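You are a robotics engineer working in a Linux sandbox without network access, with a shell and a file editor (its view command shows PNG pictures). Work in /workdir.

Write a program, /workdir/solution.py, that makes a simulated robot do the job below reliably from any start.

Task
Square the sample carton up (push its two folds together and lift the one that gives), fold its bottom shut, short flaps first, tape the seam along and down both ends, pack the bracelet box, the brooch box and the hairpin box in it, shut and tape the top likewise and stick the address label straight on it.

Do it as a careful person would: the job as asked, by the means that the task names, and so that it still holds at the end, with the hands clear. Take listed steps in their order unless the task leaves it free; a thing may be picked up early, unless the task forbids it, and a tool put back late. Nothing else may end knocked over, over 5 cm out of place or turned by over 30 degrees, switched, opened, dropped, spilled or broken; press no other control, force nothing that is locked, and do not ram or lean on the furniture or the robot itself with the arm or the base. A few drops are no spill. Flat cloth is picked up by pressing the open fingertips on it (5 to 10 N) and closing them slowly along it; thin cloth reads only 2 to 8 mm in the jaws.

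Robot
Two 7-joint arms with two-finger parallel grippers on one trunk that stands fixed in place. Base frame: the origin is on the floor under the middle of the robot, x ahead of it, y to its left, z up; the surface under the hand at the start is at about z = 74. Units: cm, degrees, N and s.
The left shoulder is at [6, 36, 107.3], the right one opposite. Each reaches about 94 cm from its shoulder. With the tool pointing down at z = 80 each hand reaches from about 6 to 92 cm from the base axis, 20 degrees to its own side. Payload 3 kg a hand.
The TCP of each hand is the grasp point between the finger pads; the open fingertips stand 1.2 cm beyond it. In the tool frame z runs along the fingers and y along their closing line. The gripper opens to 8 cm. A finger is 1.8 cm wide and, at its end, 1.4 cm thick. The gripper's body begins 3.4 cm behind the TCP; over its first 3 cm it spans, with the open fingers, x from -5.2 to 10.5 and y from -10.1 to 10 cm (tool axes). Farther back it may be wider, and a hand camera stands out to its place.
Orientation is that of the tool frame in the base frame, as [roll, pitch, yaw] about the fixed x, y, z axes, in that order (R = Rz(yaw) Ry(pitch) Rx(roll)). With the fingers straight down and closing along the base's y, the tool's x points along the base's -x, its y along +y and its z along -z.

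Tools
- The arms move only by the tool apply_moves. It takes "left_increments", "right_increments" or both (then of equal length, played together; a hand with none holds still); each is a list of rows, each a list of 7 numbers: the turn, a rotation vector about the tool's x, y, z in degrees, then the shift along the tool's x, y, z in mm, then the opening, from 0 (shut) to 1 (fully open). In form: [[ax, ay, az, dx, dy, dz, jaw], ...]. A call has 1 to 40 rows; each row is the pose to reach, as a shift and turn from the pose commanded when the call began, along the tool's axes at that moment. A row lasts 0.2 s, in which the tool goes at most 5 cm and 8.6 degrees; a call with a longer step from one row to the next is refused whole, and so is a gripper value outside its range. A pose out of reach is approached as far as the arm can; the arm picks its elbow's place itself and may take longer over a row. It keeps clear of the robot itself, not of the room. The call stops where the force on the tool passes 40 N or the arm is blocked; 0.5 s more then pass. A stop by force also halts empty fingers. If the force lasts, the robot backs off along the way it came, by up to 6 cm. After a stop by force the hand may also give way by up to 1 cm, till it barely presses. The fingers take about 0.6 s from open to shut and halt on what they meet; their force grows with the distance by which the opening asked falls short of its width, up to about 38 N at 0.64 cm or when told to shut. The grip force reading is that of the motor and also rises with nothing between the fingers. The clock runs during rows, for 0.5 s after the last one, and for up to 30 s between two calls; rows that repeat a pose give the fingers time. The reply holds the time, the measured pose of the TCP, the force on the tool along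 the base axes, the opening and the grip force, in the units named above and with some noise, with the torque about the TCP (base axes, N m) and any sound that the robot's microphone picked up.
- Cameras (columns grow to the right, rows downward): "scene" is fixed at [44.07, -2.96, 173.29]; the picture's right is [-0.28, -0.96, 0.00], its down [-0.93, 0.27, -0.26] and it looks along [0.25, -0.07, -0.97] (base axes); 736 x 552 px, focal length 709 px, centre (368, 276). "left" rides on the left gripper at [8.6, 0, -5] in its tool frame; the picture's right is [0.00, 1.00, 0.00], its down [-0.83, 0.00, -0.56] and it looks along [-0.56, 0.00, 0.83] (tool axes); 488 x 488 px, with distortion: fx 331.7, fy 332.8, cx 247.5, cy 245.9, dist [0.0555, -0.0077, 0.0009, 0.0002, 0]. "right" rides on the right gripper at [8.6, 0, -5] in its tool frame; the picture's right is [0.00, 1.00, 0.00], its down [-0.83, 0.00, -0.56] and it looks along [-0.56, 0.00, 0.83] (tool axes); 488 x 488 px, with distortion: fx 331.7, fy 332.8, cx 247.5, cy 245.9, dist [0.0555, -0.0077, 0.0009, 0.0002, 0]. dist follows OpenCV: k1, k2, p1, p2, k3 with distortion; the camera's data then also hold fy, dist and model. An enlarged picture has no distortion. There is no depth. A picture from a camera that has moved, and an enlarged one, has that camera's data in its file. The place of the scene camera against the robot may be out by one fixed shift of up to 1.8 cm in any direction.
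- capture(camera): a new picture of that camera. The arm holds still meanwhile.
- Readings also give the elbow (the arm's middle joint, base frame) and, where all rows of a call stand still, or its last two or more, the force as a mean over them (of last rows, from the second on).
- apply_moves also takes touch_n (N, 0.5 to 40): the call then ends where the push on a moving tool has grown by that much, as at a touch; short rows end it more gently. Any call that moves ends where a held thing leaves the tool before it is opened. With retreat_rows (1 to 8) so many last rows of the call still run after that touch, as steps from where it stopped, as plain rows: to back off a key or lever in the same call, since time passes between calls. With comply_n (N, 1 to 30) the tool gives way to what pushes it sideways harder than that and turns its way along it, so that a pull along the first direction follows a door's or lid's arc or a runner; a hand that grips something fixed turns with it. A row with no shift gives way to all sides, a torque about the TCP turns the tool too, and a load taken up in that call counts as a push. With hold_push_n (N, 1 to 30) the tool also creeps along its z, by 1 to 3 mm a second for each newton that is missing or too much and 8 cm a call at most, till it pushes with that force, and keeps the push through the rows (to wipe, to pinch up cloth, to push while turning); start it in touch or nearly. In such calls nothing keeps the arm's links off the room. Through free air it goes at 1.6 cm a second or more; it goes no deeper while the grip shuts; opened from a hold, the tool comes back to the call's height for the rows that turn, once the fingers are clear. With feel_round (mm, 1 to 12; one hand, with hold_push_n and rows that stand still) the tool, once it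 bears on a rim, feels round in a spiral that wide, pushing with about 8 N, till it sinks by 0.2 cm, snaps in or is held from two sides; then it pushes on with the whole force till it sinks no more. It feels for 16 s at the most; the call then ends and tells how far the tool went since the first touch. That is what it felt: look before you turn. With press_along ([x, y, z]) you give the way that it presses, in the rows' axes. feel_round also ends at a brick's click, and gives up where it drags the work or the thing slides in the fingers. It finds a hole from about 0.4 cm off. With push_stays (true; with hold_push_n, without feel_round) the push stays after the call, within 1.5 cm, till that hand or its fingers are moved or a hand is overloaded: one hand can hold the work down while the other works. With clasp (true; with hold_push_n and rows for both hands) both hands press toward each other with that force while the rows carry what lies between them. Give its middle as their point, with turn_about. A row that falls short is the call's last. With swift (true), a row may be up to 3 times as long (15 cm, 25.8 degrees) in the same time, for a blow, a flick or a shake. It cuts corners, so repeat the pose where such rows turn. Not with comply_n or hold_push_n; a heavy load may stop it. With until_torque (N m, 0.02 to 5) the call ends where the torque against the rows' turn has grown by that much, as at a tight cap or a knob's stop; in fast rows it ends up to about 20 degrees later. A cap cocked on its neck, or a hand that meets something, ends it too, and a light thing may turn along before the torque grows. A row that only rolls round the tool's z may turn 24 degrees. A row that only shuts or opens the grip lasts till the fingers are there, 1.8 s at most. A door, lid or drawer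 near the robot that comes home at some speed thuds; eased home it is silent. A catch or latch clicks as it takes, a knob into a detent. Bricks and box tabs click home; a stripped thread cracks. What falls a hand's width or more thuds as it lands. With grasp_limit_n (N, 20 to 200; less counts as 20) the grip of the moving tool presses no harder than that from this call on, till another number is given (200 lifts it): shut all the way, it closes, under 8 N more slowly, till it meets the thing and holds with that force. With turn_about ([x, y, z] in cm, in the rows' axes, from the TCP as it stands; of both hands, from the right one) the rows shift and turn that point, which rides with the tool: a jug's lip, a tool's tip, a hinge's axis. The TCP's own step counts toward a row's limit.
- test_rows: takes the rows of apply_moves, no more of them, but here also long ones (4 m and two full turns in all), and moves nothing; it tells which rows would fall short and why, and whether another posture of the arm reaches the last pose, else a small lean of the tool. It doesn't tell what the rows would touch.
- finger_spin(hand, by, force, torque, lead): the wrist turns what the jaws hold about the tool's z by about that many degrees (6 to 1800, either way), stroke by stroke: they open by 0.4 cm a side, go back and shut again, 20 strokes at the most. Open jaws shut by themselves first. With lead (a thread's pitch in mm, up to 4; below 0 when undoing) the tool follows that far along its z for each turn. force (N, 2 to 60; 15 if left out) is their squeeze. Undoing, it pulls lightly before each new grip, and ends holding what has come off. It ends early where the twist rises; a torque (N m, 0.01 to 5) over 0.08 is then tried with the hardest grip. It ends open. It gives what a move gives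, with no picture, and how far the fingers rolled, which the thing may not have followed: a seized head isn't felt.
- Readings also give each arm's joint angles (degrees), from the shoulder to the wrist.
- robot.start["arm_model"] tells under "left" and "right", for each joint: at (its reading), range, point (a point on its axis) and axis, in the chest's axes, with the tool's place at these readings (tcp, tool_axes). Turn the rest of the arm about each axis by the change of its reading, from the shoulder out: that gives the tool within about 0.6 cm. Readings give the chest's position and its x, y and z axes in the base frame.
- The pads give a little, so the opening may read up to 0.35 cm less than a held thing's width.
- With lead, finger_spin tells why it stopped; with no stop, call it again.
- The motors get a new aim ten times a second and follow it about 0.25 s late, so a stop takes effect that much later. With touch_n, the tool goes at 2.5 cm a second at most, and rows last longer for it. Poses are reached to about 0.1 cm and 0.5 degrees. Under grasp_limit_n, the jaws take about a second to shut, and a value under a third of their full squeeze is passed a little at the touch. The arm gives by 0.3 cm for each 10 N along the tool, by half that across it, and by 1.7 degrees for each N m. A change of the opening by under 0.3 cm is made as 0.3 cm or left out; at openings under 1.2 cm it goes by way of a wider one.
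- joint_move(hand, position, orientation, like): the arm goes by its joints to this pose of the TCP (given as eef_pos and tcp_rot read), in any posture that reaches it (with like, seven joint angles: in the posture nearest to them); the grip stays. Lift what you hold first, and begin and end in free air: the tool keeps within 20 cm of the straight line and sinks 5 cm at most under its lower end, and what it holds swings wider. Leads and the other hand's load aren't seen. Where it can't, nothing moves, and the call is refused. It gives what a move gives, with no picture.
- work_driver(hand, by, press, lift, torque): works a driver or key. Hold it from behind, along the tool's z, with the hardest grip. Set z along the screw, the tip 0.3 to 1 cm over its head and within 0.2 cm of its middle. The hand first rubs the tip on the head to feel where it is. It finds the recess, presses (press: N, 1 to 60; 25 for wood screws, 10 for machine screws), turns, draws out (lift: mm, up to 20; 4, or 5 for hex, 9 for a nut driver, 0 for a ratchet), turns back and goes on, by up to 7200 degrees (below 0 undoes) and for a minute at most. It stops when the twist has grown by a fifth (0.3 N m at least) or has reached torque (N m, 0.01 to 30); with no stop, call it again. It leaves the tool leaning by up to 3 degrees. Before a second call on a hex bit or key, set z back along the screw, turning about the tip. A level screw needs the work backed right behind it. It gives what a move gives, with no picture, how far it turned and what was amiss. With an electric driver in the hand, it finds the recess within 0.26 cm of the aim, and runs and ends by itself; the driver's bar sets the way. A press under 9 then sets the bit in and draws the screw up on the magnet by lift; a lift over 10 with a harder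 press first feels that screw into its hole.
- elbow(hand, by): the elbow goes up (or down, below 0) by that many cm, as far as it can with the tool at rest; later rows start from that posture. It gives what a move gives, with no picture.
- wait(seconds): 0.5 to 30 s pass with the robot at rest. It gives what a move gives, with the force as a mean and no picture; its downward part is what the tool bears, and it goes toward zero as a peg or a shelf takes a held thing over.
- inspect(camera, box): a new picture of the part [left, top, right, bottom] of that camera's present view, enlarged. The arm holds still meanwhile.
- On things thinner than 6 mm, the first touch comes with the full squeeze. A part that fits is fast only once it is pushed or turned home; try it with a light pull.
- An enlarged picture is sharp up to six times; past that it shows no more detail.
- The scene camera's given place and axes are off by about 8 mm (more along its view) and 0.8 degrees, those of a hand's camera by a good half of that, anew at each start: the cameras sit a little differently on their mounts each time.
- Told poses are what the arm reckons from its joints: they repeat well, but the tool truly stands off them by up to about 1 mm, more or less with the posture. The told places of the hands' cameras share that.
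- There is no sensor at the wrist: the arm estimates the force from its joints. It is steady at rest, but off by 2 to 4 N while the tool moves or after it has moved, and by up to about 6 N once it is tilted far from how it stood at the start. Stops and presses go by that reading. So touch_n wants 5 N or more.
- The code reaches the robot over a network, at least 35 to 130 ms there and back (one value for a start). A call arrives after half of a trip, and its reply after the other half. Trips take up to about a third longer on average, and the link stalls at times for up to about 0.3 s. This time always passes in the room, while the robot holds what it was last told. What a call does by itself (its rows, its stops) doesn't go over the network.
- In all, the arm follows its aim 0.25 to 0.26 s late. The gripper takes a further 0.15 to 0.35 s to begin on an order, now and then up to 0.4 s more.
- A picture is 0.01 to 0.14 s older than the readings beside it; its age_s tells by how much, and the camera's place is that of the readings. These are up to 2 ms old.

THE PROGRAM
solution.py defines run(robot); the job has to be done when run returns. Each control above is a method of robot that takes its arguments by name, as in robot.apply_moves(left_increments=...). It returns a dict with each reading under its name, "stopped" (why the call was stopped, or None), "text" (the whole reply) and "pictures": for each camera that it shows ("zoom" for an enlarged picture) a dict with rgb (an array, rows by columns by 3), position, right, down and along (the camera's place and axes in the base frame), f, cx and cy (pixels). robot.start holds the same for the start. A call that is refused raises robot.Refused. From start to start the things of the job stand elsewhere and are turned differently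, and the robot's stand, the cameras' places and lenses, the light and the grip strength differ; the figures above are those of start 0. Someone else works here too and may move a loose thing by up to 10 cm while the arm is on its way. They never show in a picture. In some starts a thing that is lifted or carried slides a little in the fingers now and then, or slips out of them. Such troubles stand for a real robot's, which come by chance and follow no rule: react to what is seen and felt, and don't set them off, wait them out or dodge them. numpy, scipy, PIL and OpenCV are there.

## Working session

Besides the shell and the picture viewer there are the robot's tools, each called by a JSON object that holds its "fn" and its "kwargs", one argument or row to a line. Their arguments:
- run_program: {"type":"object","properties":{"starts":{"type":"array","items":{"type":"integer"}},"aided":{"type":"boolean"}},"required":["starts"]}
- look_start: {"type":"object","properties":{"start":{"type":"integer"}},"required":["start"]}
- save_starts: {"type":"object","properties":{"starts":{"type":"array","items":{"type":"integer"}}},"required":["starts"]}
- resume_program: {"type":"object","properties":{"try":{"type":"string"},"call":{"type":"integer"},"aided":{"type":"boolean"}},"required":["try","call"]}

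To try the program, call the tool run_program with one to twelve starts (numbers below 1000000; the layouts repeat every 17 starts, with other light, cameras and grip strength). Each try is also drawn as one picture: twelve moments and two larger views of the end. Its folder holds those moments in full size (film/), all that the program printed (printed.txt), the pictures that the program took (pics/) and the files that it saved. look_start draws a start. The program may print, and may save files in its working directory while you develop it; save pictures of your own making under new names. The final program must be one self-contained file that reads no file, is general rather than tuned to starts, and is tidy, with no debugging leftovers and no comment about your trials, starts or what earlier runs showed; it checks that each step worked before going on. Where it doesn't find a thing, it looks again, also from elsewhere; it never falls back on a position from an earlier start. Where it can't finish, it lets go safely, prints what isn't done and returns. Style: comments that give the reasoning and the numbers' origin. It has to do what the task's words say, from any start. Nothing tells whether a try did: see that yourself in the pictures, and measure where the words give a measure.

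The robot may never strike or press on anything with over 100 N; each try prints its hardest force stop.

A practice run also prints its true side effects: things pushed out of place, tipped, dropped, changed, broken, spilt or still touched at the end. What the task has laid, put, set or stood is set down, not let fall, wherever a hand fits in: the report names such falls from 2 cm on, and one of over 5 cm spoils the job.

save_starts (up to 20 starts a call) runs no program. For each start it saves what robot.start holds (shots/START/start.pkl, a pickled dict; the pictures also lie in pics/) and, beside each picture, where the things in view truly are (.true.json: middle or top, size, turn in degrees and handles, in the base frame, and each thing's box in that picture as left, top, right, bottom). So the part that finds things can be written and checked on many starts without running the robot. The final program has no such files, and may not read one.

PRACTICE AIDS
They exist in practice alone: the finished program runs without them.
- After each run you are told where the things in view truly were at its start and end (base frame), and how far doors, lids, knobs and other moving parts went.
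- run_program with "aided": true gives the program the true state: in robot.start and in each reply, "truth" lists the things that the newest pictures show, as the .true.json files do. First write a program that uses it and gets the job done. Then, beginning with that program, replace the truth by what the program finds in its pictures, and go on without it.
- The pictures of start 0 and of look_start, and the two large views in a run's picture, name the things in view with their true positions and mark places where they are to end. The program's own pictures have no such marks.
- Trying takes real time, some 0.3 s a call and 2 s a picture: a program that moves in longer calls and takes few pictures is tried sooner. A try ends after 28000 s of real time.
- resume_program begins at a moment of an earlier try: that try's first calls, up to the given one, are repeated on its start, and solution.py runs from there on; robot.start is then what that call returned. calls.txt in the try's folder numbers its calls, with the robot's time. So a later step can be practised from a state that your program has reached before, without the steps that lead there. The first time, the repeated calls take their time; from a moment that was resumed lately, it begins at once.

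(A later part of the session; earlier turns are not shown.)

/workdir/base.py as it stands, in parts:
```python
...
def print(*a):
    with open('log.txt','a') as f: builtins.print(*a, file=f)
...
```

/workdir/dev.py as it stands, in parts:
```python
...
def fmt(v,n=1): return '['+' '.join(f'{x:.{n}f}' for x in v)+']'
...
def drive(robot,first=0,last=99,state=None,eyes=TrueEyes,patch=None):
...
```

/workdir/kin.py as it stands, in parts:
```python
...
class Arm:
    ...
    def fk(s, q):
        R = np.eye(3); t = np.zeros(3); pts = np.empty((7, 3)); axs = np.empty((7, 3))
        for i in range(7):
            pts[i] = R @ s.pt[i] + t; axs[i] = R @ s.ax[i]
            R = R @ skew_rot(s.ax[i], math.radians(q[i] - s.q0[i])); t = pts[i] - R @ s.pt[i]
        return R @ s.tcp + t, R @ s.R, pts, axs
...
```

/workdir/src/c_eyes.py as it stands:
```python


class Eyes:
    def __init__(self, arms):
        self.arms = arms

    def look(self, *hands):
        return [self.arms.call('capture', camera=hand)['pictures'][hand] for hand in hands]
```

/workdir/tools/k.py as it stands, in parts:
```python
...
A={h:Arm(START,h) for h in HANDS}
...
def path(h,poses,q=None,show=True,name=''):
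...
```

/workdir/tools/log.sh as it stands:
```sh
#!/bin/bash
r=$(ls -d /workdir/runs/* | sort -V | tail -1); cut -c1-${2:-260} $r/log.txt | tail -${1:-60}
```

{"fn": "run_program", "kwargs": {
  "starts": [4],
  "aided": true
}}

```text
start 4: the program ran to its end; ended at 291 s after 147 calls; force stops 0; side effects: none; picture: runs/066_start4/film.png
truly, at the start (base frame, cm): sample carton middle [66.5, -14.0, 74.2], turned -93.0 degrees; bracelet box middle [68.0, 6.8, 75.6], turned 150.0 degrees; sample carton inside top [62.3, -13.8, 81.8], turned -93.0 degrees; brooch box middle [51.8, 11.8, 75.8], turned -61.0 degrees; hairpin box middle [51.0, 26.4, 75.5], turned 151.0 degrees; address label middle [78.5, 17.6, 81.5], turned -98.0 degrees; sample carton back bottom flap middle [57.1, -28.5, 75.1], turned to 0.0 degrees (shut 90.0, open 0.0); sample carton front bottom flap middle [57.9, -13.5, 74.2], turned to 0.0 degrees (shut 90.0, open 0.0); sample carton left bottom flap middle [58.5, -10.1, 74.8], turned to 0.0 degrees (shut 90.0, open 0.0); sample carton back wall middle [65.7, -29.0, 75.1], turned to 178.0 degrees (shut 90.0, open 0.0); sample carton left wall middle [66.7, -10.5, 74.8], turned to 2.0 degrees (shut 90.0, open 0.0); sample carton back top flap middle [74.3, -29.5, 75.1], turned to 0.0 degrees (shut 90.0, open 0.0); label feeder middle [81.0, 17.2, 77.7], turned -98.0 degrees; sample carton front top flap middle [75.2, -14.5, 74.2], turned to 0.0 degrees (shut 90.0, open 0.0); sample carton left top flap middle [75.0, -11.0, 74.8], turned to 0.0 degrees (shut 90.0, open 0.0); blue tape gun middle [68.7, -51.2, 76.9], turned 13.0 degrees
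truly, at the end (base frame, cm): sample carton middle [48.1, -14.8, 86.4], turned -59.0 degrees; bracelet box middle [61.9, 20.0, 75.6], turned 90.0 degrees; sample carton inside top [54.7, -10.8, 90.6], turned -59.0 degrees; brooch box middle [62.1, 32.0, 75.8], turned 0.0 degrees; hairpin box middle [51.0, 26.4, 75.5], turned 151.0 degrees; address label middle [78.5, 17.6, 81.5], turned -98.0 degrees; sample carton front bottom flap middle [48.1, -14.8, 95.0], turned to -0.5 degrees (shut 90.0, open 0.0); sample carton right bottom flap middle [59.0, -17.5, 89.4], turned to 111.1 degrees (shut 90.0, open 0.0); sample carton back bottom flap middle [61.6, -7.4, 95.0], turned to -0.7 degrees (shut 90.0, open 0.0); sample carton left bottom flap middle [50.7, -4.7, 89.5], turned to 110.3 degrees (shut 90.0, open 0.0); sample carton right wall middle [60.7, -20.6, 86.4], turned to 87.2 degrees (shut 90.0, open 0.0); sample carton back wall middle [61.6, -7.4, 86.4], turned to 92.7 degrees (shut 90.0, open 0.0); sample carton left wall middle [49.0, -1.5, 86.4], turned to 87.2 degrees (shut 90.0, open 0.0); sample carton front top flap middle [48.1, -14.8, 77.8], turned to 0.4 degrees (shut 90.0, open 0.0); sample carton right top flap middle [60.7, -20.6, 78.2], turned to 0.1 degrees (shut 90.0, open 0.0); sample carton left top flap middle [49.0, -1.5, 78.2], turned to -0.9 degrees (shut 90.0, open 0.0)
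truly, parts that move: sample carton back bottom flap turns from 90 (shut) to 0 (open) degrees: 0 at the start, -7 to 0.1 on the way, -0.7 at the end; sample carton front bottom flap turns from 90 (shut) to 0 (open) degrees: 0 at the start, -0.5 to 0 on the way, -0.5 at the end; sample carton left bottom flap turns from 90 (shut) to 0 (open) degrees: 0 at the start, 0 to 145.9 on the way, 110.3 at the end; sample carton back wall turns from 90 (shut) to 0 (open) degrees: 178 at the start, 72.6 to 178 on the way, 92.7 at the end; sample carton left wall turns from 90 (shut) to 0 (open) degrees: 2 at the start, 2 to 107.4 on the way, 87.2 at the end; sample carton back top flap turns from 90 (shut) to 0 (open) degrees: 0 at the start, -0.1 to 0.7 on the way, 0.7 at the end; sample carton front top flap turns from 90 (shut) to 0 (open) degrees: 0 at the start, 0 to 1.9 on the way, 0.4 at the end; sample carton left top flap turns from 90 (shut) to 0 (open) degrees: 0 at the start, -0.9 to 0 on the way, -0.9 at the end
```

```bash
cd /workdir && tools/log.sh 200 150
```

```text
STEP 0 find the things call 0
#1 a L[48.7 18.9 112.0] F[0 -0 0] w8.0 R[53.8 -21.4 112.0] F[0 1 -1] w8.0 
#2 a L[48.7 18.9 114.0] F[-1 0 -0] w8.0 R[53.8 -21.5 113.9] F[0 1 -2] w8.0 
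#3 j R[48.0 -48.9 114.0] F[2 0 -1] w8.0 q[-17 -21 -0 131 -0 71 -17] 
#4 j L[48.0 19.0 114.0] F[1 1 1] w8.0 q[21 -19 1 129 0 70 22] 
#5 a L[48.0 19.0 114.0] F[1 1 1] w8.0 R[48.0 -49.0 114.0] F[1 0 -1] w8.0 
#8 j R[60.0 -57.0 110.0] F[-0 0 -1] w8.0 q[-19 4 -3 109 0 67 -111] 
#9 j L[60.0 27.0 110.0] F[-1 -0 0] w8.0 q[18 -1 -8 116 -0 66 -80] 
#10 a L[60.0 27.0 110.0] F[-1 -0 1] w8.0 R[60.0 -57.0 110.0] F[0 0 -2] w8.0 
#13 j R[68.0 -41.0 108.0] F[1 -0 -1] w8.0 q[-17 13 13 101 -3 67 -182] 
#14 j L[68.0 11.0 108.0] F[1 -0 1] w8.0 q[19 21 3 88 -1 70 -158] 
#15 a L[68.0 11.0 108.0] F[1 0 1] w8.0 R[68.0 -41.0 108.0] F[0 0 -1] w8.0 
   gun [60.0 -54.9 76.6] 13.000000000000002
STEP 1 clear the workplace call 17
#18 j L[51.8 11.8 102.0] F[1 0 1] w8.0 q[23 -2 5 128 0 53 -123] 
#19 a L[51.8 11.8 102.0] F[1 -0 1] w7.6 
#20 a L[51.8 11.8 87.9] F[-0 1 1] w7.6 
   box brooch [51.8 11.8 75.8] 29 off [0.0 0.0 0.0] tilt 0 
#22 a L[51.8 11.8 76.9] F[-0 -1 1] w7.6 
#23 a L[51.8 11.8 76.9] F[-1 -2 1] w5.1 
#24 a L[51.8 11.8 81.9] F[-1 0 -1] w5.1 
#25 a L[51.8 11.8 97.0] F[0 -0 0] w5.1 
#26 j L[62.0 32.1 97.0] F[0 -0 0] w5.1 q[-1 9 5 122 -1 48 -85] 
#27 a L[62.0 32.0 79.9] F[-0 0 1] w5.1 
#28 a L[62.0 32.0 76.9] F[1 0 2] w5.1 
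#29 a L[62.1 32.0 76.8] F[0 1 1] w7.6 
#30 a L[62.0 32.0 87.8] F[0 0 0] w7.6 
   box brooch [62.1 32.0 75.8] 90 off [0.1 0.0 0.0] tilt 0 
#32 a L[62.0 32.0 108.0] F[1 1 0] w7.6 
#33 j L[45.0 30.0 108.0] F[1 0 0] w7.6 q[9 -27 0 145 0 62 9] 
#34 a L[45.0 30.0 108.0] F[1 0 0] w7.6 
#35 j L[68.0 6.8 102.0] F[-0 -0 1] w7.6 q[32 27 -8 89 4 65 83] 
#36 a L[68.0 6.8 102.0] F[-0 -0 0] w7.6 
#37 a L[68.0 6.8 87.5] F[-0 -0 0] w7.6 
   box bracelet [68.0 6.8 75.6] -120 off [0.0 0.0 0.0] tilt 0 
#39 a L[68.0 6.8 76.6] F[1 0 2] w7.6 
#40 a L[68.0 6.8 76.6] F[-1 2 5] w4.9 
#41 a L[68.0 6.8 81.5] F[1 0 -1] w4.9 
#42 a L[68.0 6.9 97.0] F[0 0 0] w4.9 
#43 j L[62.0 20.0 97.0] F[-0 -0 1] w4.9 q[20 12 -5 118 1 50 15] 
#44 a L[62.0 19.9 79.5] F[0 -0 2] w4.9 
#45 a L[62.0 20.0 76.5] F[-0 -0 2] w4.9 
#46 a L[62.0 20.0 76.5] F[-1 0 1] w7.4 
#47 a L[62.0 20.0 87.4] F[-0 0 2] w7.4 
   box bracelet [61.9 20.0 75.6] 180 off [-0.1 0.0 0.0] tilt 0 
#49 a L[62.0 20.0 108.0] F[0 1 1] w7.4 
#50 j L[45.0 30.0 108.0] F[1 -0 1] w7.4 q[8 -28 0 145 0 62 9] 
#51 a L[45.0 30.0 108.0] F[1 -0 0] w7.4 
STEP 2 bring the flat carton within reach call 51
#52 j R[60.1 -21.4 104.0] F[1 -0 -0] w8.0 q[18 4 -3 118 0 58 15] 
#53 a R[60.1 -21.5 104.0] F[0 -0 -0] w8.0 
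   carton lying c[66.1 -21.5] h-93.0 sk2 l0 r0 n0 f0 off [0.0 0.0] 0.0 z 74.2 tilt 0 
#55 a R[66.0 -24.5 78.0] F[-1 1 1] w8.0 
#56 a R[66.0 -24.5 76.5] F[-0 1 0] w8.0 in row 5 (right hand): the force on the tool changed by as much as was asked; the commanded pose now l
#57 a R[66.0 -24.5 76.4] F[-3 0 6] w8.0 
#58 a R[57.1 -21.8 76.4] F[2 -1 4] w8.0 
#59 a R[56.9 -21.7 103.9] F[1 0 -1] w8.0 
#60 j R[51.0 -18.8 104.0] F[2 0 -2] w8.0 q[20 -9 1 134 0 55 21] 
#61 a R[51.0 -18.8 104.0] F[1 1 -1] w8.0 
   carton lying c[57.8 -19.0] h-89.0 sk2 l0 r0 n0 f0 off [0.8 -0.2] 1.0 z 74.2 tilt 0 
STEP 3 open the carton call 62
#63 j R[58.0 -32.0 104.0] F[0 1 -0] w8.0 q[16 -3 -12 126 -1 56 -86] 
#64 j L[57.7 -5.9 104.1] F[-1 0 -0] w7.4 q[38 22 2 93 -1 65 -50] 
#65 a L[57.6 -6.0 104.0] F[-1 -0 1] w8.0 R[58.0 -32.0 104.0] F[-1 2 -1] w8.0 
   carton lying c[57.8 -19.0] h-89.0 sk2 l0 r0 n0 f0 off [0.0 0.0] 0.0 z 74.2 tilt 0 
#68 j R[58.2 -40.3 100.0] F[0 1 0] w8.0 q[9 1 -14 128 0 51 84] 
#69 j L[57.5 2.3 100.1] F[1 -0 0] w8.0 q[33 15 0 109 0 56 -56] 
#70 a L[57.4 2.3 79.2] F[0 -2 2] w4.8 R[58.2 -40.3 80.0] F[0 0 0] w4.8 
#71 a L[57.5 2.3 75.3] F[1 0 1] w4.8 R[58.2 -40.3 76.0] F[1 1 0] w4.8 
#72 a L[57.5 0.4 75.3] F[-1 1 1] w4.8 R[58.2 -38.3 76.0] F[-0 -1 -0] w4.8 in row 9 (right hand): the force on the tool changed by as much as was asked
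#73 a L[57.7 0.3 75.2] F[-1 19 4] w4.8 R[58.2 -38.3 76.0] F[2 -19 0] w4.8 
#74 a L[57.6 1.0 75.4] F[-1 8 4] w4.8 R[58.0 -29.3 89.2] F[-2 -8 14] w4.8 
#75 a R[58.2 -39.5 80.5] F[-0 1 0] w4.8 
#76 a L[57.4 2.6 85.4] F[-1 1 2] w4.8 R[58.1 -39.5 90.5] F[0 0 -1] w4.8 
#77 a L[57.5 2.6 103.9] F[0 0 -0] w4.8 R[58.2 -39.5 104.0] F[1 1 -1] w4.8 
#78 j R[58.1 -31.5 104.0] F[-0 -0 1] w4.8 q[17 -2 -12 126 -0 56 -86] 
#79 j L[57.6 -5.5 104.0] F[-1 0 0] w4.8 q[38 21 2 94 -0 64 -50] 
#80 a L[57.6 -5.5 104.0] F[-1 0 0] w8.0 R[58.1 -31.5 104.0] F[0 0 -0] w8.0 
   carton lying c[57.5 -18.6] h-89.0 sk21 l0 r0 n0 f0 off [-0.3 -0.1] 0.0 z 74.2 tilt 0 
STEP 4 stand it bottom up call 82
#83 j R[45.0 -45.0 104.0] F[1 0 0] w8.0 q[-12 -24 -1 148 -1 56 -12] 
#84 a R[45.0 -45.0 104.0] F[1 -0 1] w8.0 
#85 j L[43.2 -19.9 100.0] F[0 0 3] w8.0 q[106 27 -48 112 -38 35 4] 
#86 a L[43.2 -19.8 80.6] F[-2 -0 2] w8.0 
#87 a L[48.6 -19.8 80.7] F[-0 0 3] w8.0 
#88 a L[48.2 -19.7 87.0] F[-0 -2 1] w1.7 
#89 a L[48.2 -19.8 87.0] F[-2 -1 4] w0.3 
#90 a L[58.6 -1.7 101.0] F[0 -0 -0] w0.3 
#91 a L[58.8 -1.7 97.5] F[0 2 2] w0.3 in row 9 (left hand): the force on the tool changed by as much as was asked; the commanded pose now li
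#92 a L[58.6 -1.8 97.5] F[0 0 1] w2.0 
#93 a L[58.7 -1.8 104.5] F[-0 1 1] w2.0 
#94 a L[58.7 -1.9 114.7] F[0 -0 0] w2.0 R[44.9 -45.0 114.7] F[0 0 -1] w8.0 
#95 REFUSED joint_move it found no way there; nothing moved
#96 j L[45.0 30.1 114.7] F[0 1 0] w2.0 q[8 -30 0 137 0 73 9] 
#97 j R[45.0 -45.0 114.7] F[0 2 -0] w8.0 q[-12 -29 -1 136 -1 73 -13] 
#98 j R[61.6 -14.2 114.8] F[-1 0 -0] w8.0 q[21 7 1 99 0 75 -98] 
#99 j L[48.5 8.4 114.8] F[-1 0 -1] w2.0 q[32 -10 1 118 0 72 -27] 
#100 a L[48.6 8.4 114.7] F[-1 1 -0] w8.0 R[61.6 -14.2 114.7] F[-1 0 -1] w8.0 
   carton bottom up c[55.4 -2.7] h-60.0 sk25 l0 r0 n0 f0 off [0.3 0.1] 0.0 z 86.4 tilt 90 
STEP 5 square it up call 102
#103 j L[53.2 10.8 112.0] F[-1 2 1] w8.0 q[-9 10 20 109 50 94 -125] 
#104 j R[63.7 -10.6 112.0] F[0 0 -1] w8.0 q[-1 17 21 91 19 78 74] 
#105 a L[53.1 10.8 110.0] F[0 -0 3] w8.0 R[63.7 -10.7 102.0] F[2 -0 -0] w2.4 
#106 a R[62.6 -8.8 97.0] F[1 -1 -1] w2.4 
#107 a R[62.6 -8.9 97.0] F[1 -1 -1] w0.3 
#108 a L[53.2 10.8 89.0] F[-0 2 3] w8.0 
#109 a L[49.9 -1.7 89.0] F[-4 3 5] w8.0 q[109 39 -64 134 163 34 -131] 
#110 w L[49.9 -1.8 89.0] F[-3 2 4] w8.0 q[109 39 -64 134 163 34 -131] R[62.7 -8.9 97.0] F[4 -1 0] w0.3 
#111 a L[48.9 0.2 89.0] F[-2 0 2] w8.0 
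#112 a L[50.8 -2.9 91.2] F[-1 1 11] w8.0 
#113 w L[50.8 -2.9 91.2] F[-1 1 10] w8.0 R[62.6 -8.8 97.0] F[2 0 -0] w0.3 
#114 a L[49.0 0.4 89.2] F[-1 1 3] w8.0 
#115 a R[62.7 -8.9 97.0] F[2 -0 -2] w2.4 
#116 a R[62.6 -8.9 110.1] F[2 1 -1] w2.4 
#117 j R[62.3 -23.5 110.0] F[3 -0 -1] w2.4 q[-35 27 38 93 37 97 -122] 
#118 a R[62.3 -23.5 91.2] F[3 -1 -2] w8.0 
#119 a R[59.6 -18.9 91.3] F[3 1 7] w8.0 
#120 w L[49.0 0.3 89.2] F[-2 2 3] w8.0 R[59.6 -18.9 91.2] F[3 1 4] w8.0 
#121 a R[61.4 -22.1 89.2] F[3 -2 -2] w8.0 
#122 a L[47.5 2.9 89.2] F[0 2 3] w8.0 R[62.9 -24.7 89.1] F[2 -1 -3] w8.0 
#123 a L[47.4 2.9 114.7] F[-2 1 2] w8.0 R[62.9 -24.7 114.7] F[2 -1 -2] w8.0 
#124 j R[61.5 -22.2 114.7] F[0 0 -1] w8.0 q[8 2 6 105 0 73 -106] 
#125 j L[48.5 0.3 114.7] F[1 0 -1] w8.0 q[56 -1 -16 109 -0 72 -20] 
#126 a L[48.5 0.3 114.7] F[1 0 -1] w8.0 R[61.5 -22.2 114.7] F[-1 0 -1] w8.0 
   carton bottom up c[54.7 -11.1] h-57.0 sk87 l69 r91 n-0 f-1 off [-0.3 -0.1] 3.0 z 86.4 tilt 90 
STEP 6 fold the short bottom flaps call 128
#129 j R[61.6 -21.7 111.2] F[0 0 -0] w8.0 q[9 5 4 106 8 72 -35] 
#130 j L[47.9 -0.6 111.2] F[-0 1 0] w8.0 q[41 -4 -0 119 3 57 60] 
#131 a L[47.8 -0.5 97.2] F[-1 1 0] w8.0 R[61.6 -21.6 97.2] F[1 0 1] w8.0 
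#132 a L[47.9 -0.6 89.2] F[2 -1 5] w8.0 R[61.5 -21.6 89.1] F[0 2 4] w8.0 
#133 a L[48.6 -1.8 89.1] F[2 -4 3] w3.3 R[60.7 -20.4 88.8] F[-1 4 -2] w3.2 
#134 w L[48.6 -1.7 89.1] F[2 -3 2] w3.2 R[60.7 -20.4 88.8] F[-1 3 -2] w3.2 
#135 a L[47.8 -0.5 89.0] F[2 -2 0] w8.0 R[61.6 -21.8 88.9] F[-1 4 -1] w8.0 
#136 a L[47.8 -0.4 97.2] F[0 1 -1] w8.0 R[61.6 -21.7 97.2] F[-0 1 -1] w8.0 
#137 a L[47.8 -0.5 114.7] F[-0 1 0] w8.0 R[61.7 -21.8 114.6] F[0 2 -1] w8.0 
#138 j R[61.8 -22.0 114.7] F[-0 0 0] w8.0 q[7 2 7 104 -0 73 -109] 
#139 j L[47.7 -0.2 114.7] F[0 -1 1] w8.0 q[40 -2 1 110 0 72 -16] 
#140 a L[47.6 -0.2 114.7] F[-0 -1 1] w8.0 R[61.8 -22.0 114.7] F[-1 -0 -0] w8.0 
   carton bottom up c[54.9 -11.2] h-59.0 sk87 l110 r111 n-0 f-1 off [0.1 -0.0] -2.0 z 86.4 tilt 90 
STEP 7 fold the long bottom flaps call 142
#143 j R[47.3 -22.1 113.2] F[1 1 -1] w8.0 q[18 -34 -0 150 8 41 -19] 
#144 REFUSED joint_move it found no way there; nothing moved
#145 j L[45.0 30.1 113.2] F[0 -0 0] w8.0 q[8 -29 0 139 0 71 9] 
#146 REFUSED joint_move it found no way there; nothing moved
FAIL 7 fold the long bottom flaps Refused('it found no way there; nothing moved')
  File "/workdir/prog.py", line 148, in call
    reply = getattr(self.robot, control)(**arguments)
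           ~~~~~~~~~~~~^^
```

```bash
cd /workdir
cat > tools/nulltest.py <<'EOF'
import sys; sys.path.insert(0,'/workdir/tools')
from k import *
def follow(a,q,poses,w=20,lam=1.0,gain=0.0,W=np.ones(7)):
    q=np.array(q,float); mid=(a.lo+a.hi)/2; half=(a.hi-a.lo)/2
    p0,R0,_,_=a.fk(q)
    for p,R in poses:
        n=max(1,int(max(np.linalg.norm(p-p0)/1,ang(R,R0)/2))+1); rv=Rot.from_matrix(R0.T@R).as_rotvec()
        for i in range(1,n+1):
            pt,Rt=p0+(p-p0)*i/n,R0@Rot.from_rotvec(rv*i/n).as_matrix()
            for k in range(2):
                pc,Rc,pts,axs=a.fk(q); e=np.r_[pt-pc,w*Rot.from_matrix(Rt@Rc.T).as_rotvec()]
                J=np.vstack([np.cross(axs,pc-pts).T,w*axs.T]); Jp=(W[:,None]*J.T)@np.linalg.inv(J@(W[:,None]*J.T)+lam*np.eye(6))
                u=(q-mid)/half
                q=np.clip(q+np.degrees(Jp@e+(np.eye(7)-np.linalg.pinv(J)@J)@(-gain*u**3)),a.lo,a.hi)
        p0,R0=p,R
    return q
cases=[('right',[-82.5,67.4,93.6,124,-88.3,14.4,20.6],[-79.1,74.9,84.2,125.4,-120.2,13.5,42.3]),
('right',[-79.1,74.9,84.2,125.4,-120.2,13.5,42.3],[-77.9,82.9,79.5,124.1,-130.8,14.6,44.1]),
('right',[-78.2,84.6,80.6,126.6,-134.6,17.7,47.2],[-75,83.6,92,140.4,-137.8,35.2,61]),
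('left',[-55.9,38,72.9,121.6,-114,28.2,0],[-44,59.2,59,115.7,-141.8,36.9,13.3]),
('left',[-28.3,51.3,65.6,114,-110.3,11.9,-30.3],[-31,65.5,63.7,115.5,-136.4,17.3,-17.8]),
('left',[52.2,13.6,-35.3,132.7,10.6,-13.1,-88.2],[35.6,36.9,-19.5,128.9,3.1,-32.4,-76.2]),
('left',[-9,10,20,109,50,94,-125],[109,39,-64,134,163,34,-131]),
('right',[-75,83.6,92,140.4,-137.8,35.2,61],[1.2,55.9,67.1,136.6,-146.5,100.8,67.5])]
for h,q0,q1 in cases:
    a=A[h]; p,R,_,_=a.fk(q1)
    print(h,fmt(q1,0),*[fmt(follow(a,q0,[(p,R)],gain=g),0) for g in (0,0.02)])
EOF
python tools/nulltest.py
```

```text
right [-79 75 84 125 -120 14 42] [-79 75 84 125 -120 14 42] [-79 74 84 125 -121 13 43]
right [-78 83 80 124 -131 15 44] [-78 83 79 124 -131 15 44] [-78 83 79 124 -131 14 45]
right [-75 84 92 140 -138 35 61] [-75 84 92 141 -138 36 60] [-75 82 92 140 -138 34 63]
left [-44 59 59 116 -142 37 13] [-44 59 59 116 -142 37 13] [-43 58 58 115 -142 36 15]
left [-31 66 64 116 -136 17 -18] [-31 66 64 116 -136 17 -18] [-31 66 64 116 -136 18 -18]
left [36 37 -20 129 3 -32 -76] [35 37 -19 129 3 -32 -77] [35 37 -19 129 3 -32 -77]
left [109 39 -64 134 163 34 -131] [21 17 18 132 164 28 -186] [24 17 15 132 164 28 -185]
right [1 56 67 137 -146 101 68] [-4 67 71 138 -156 106 60] [2 55 67 137 -146 100 68]
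```

```bash
cd /workdir; ls; wc -l src/*.py dev.py
```

```text
__pycache__
base.py
dev.py
kin.py
pics
pipe.py
prog.py
runs
shots
solution.py
src
start0
tools
view
  273 src/a_base.py
   64 src/b_things.py
    8 src/c_eyes.py
  597 src/d_job.py
  119 dev.py
 1061 total
```

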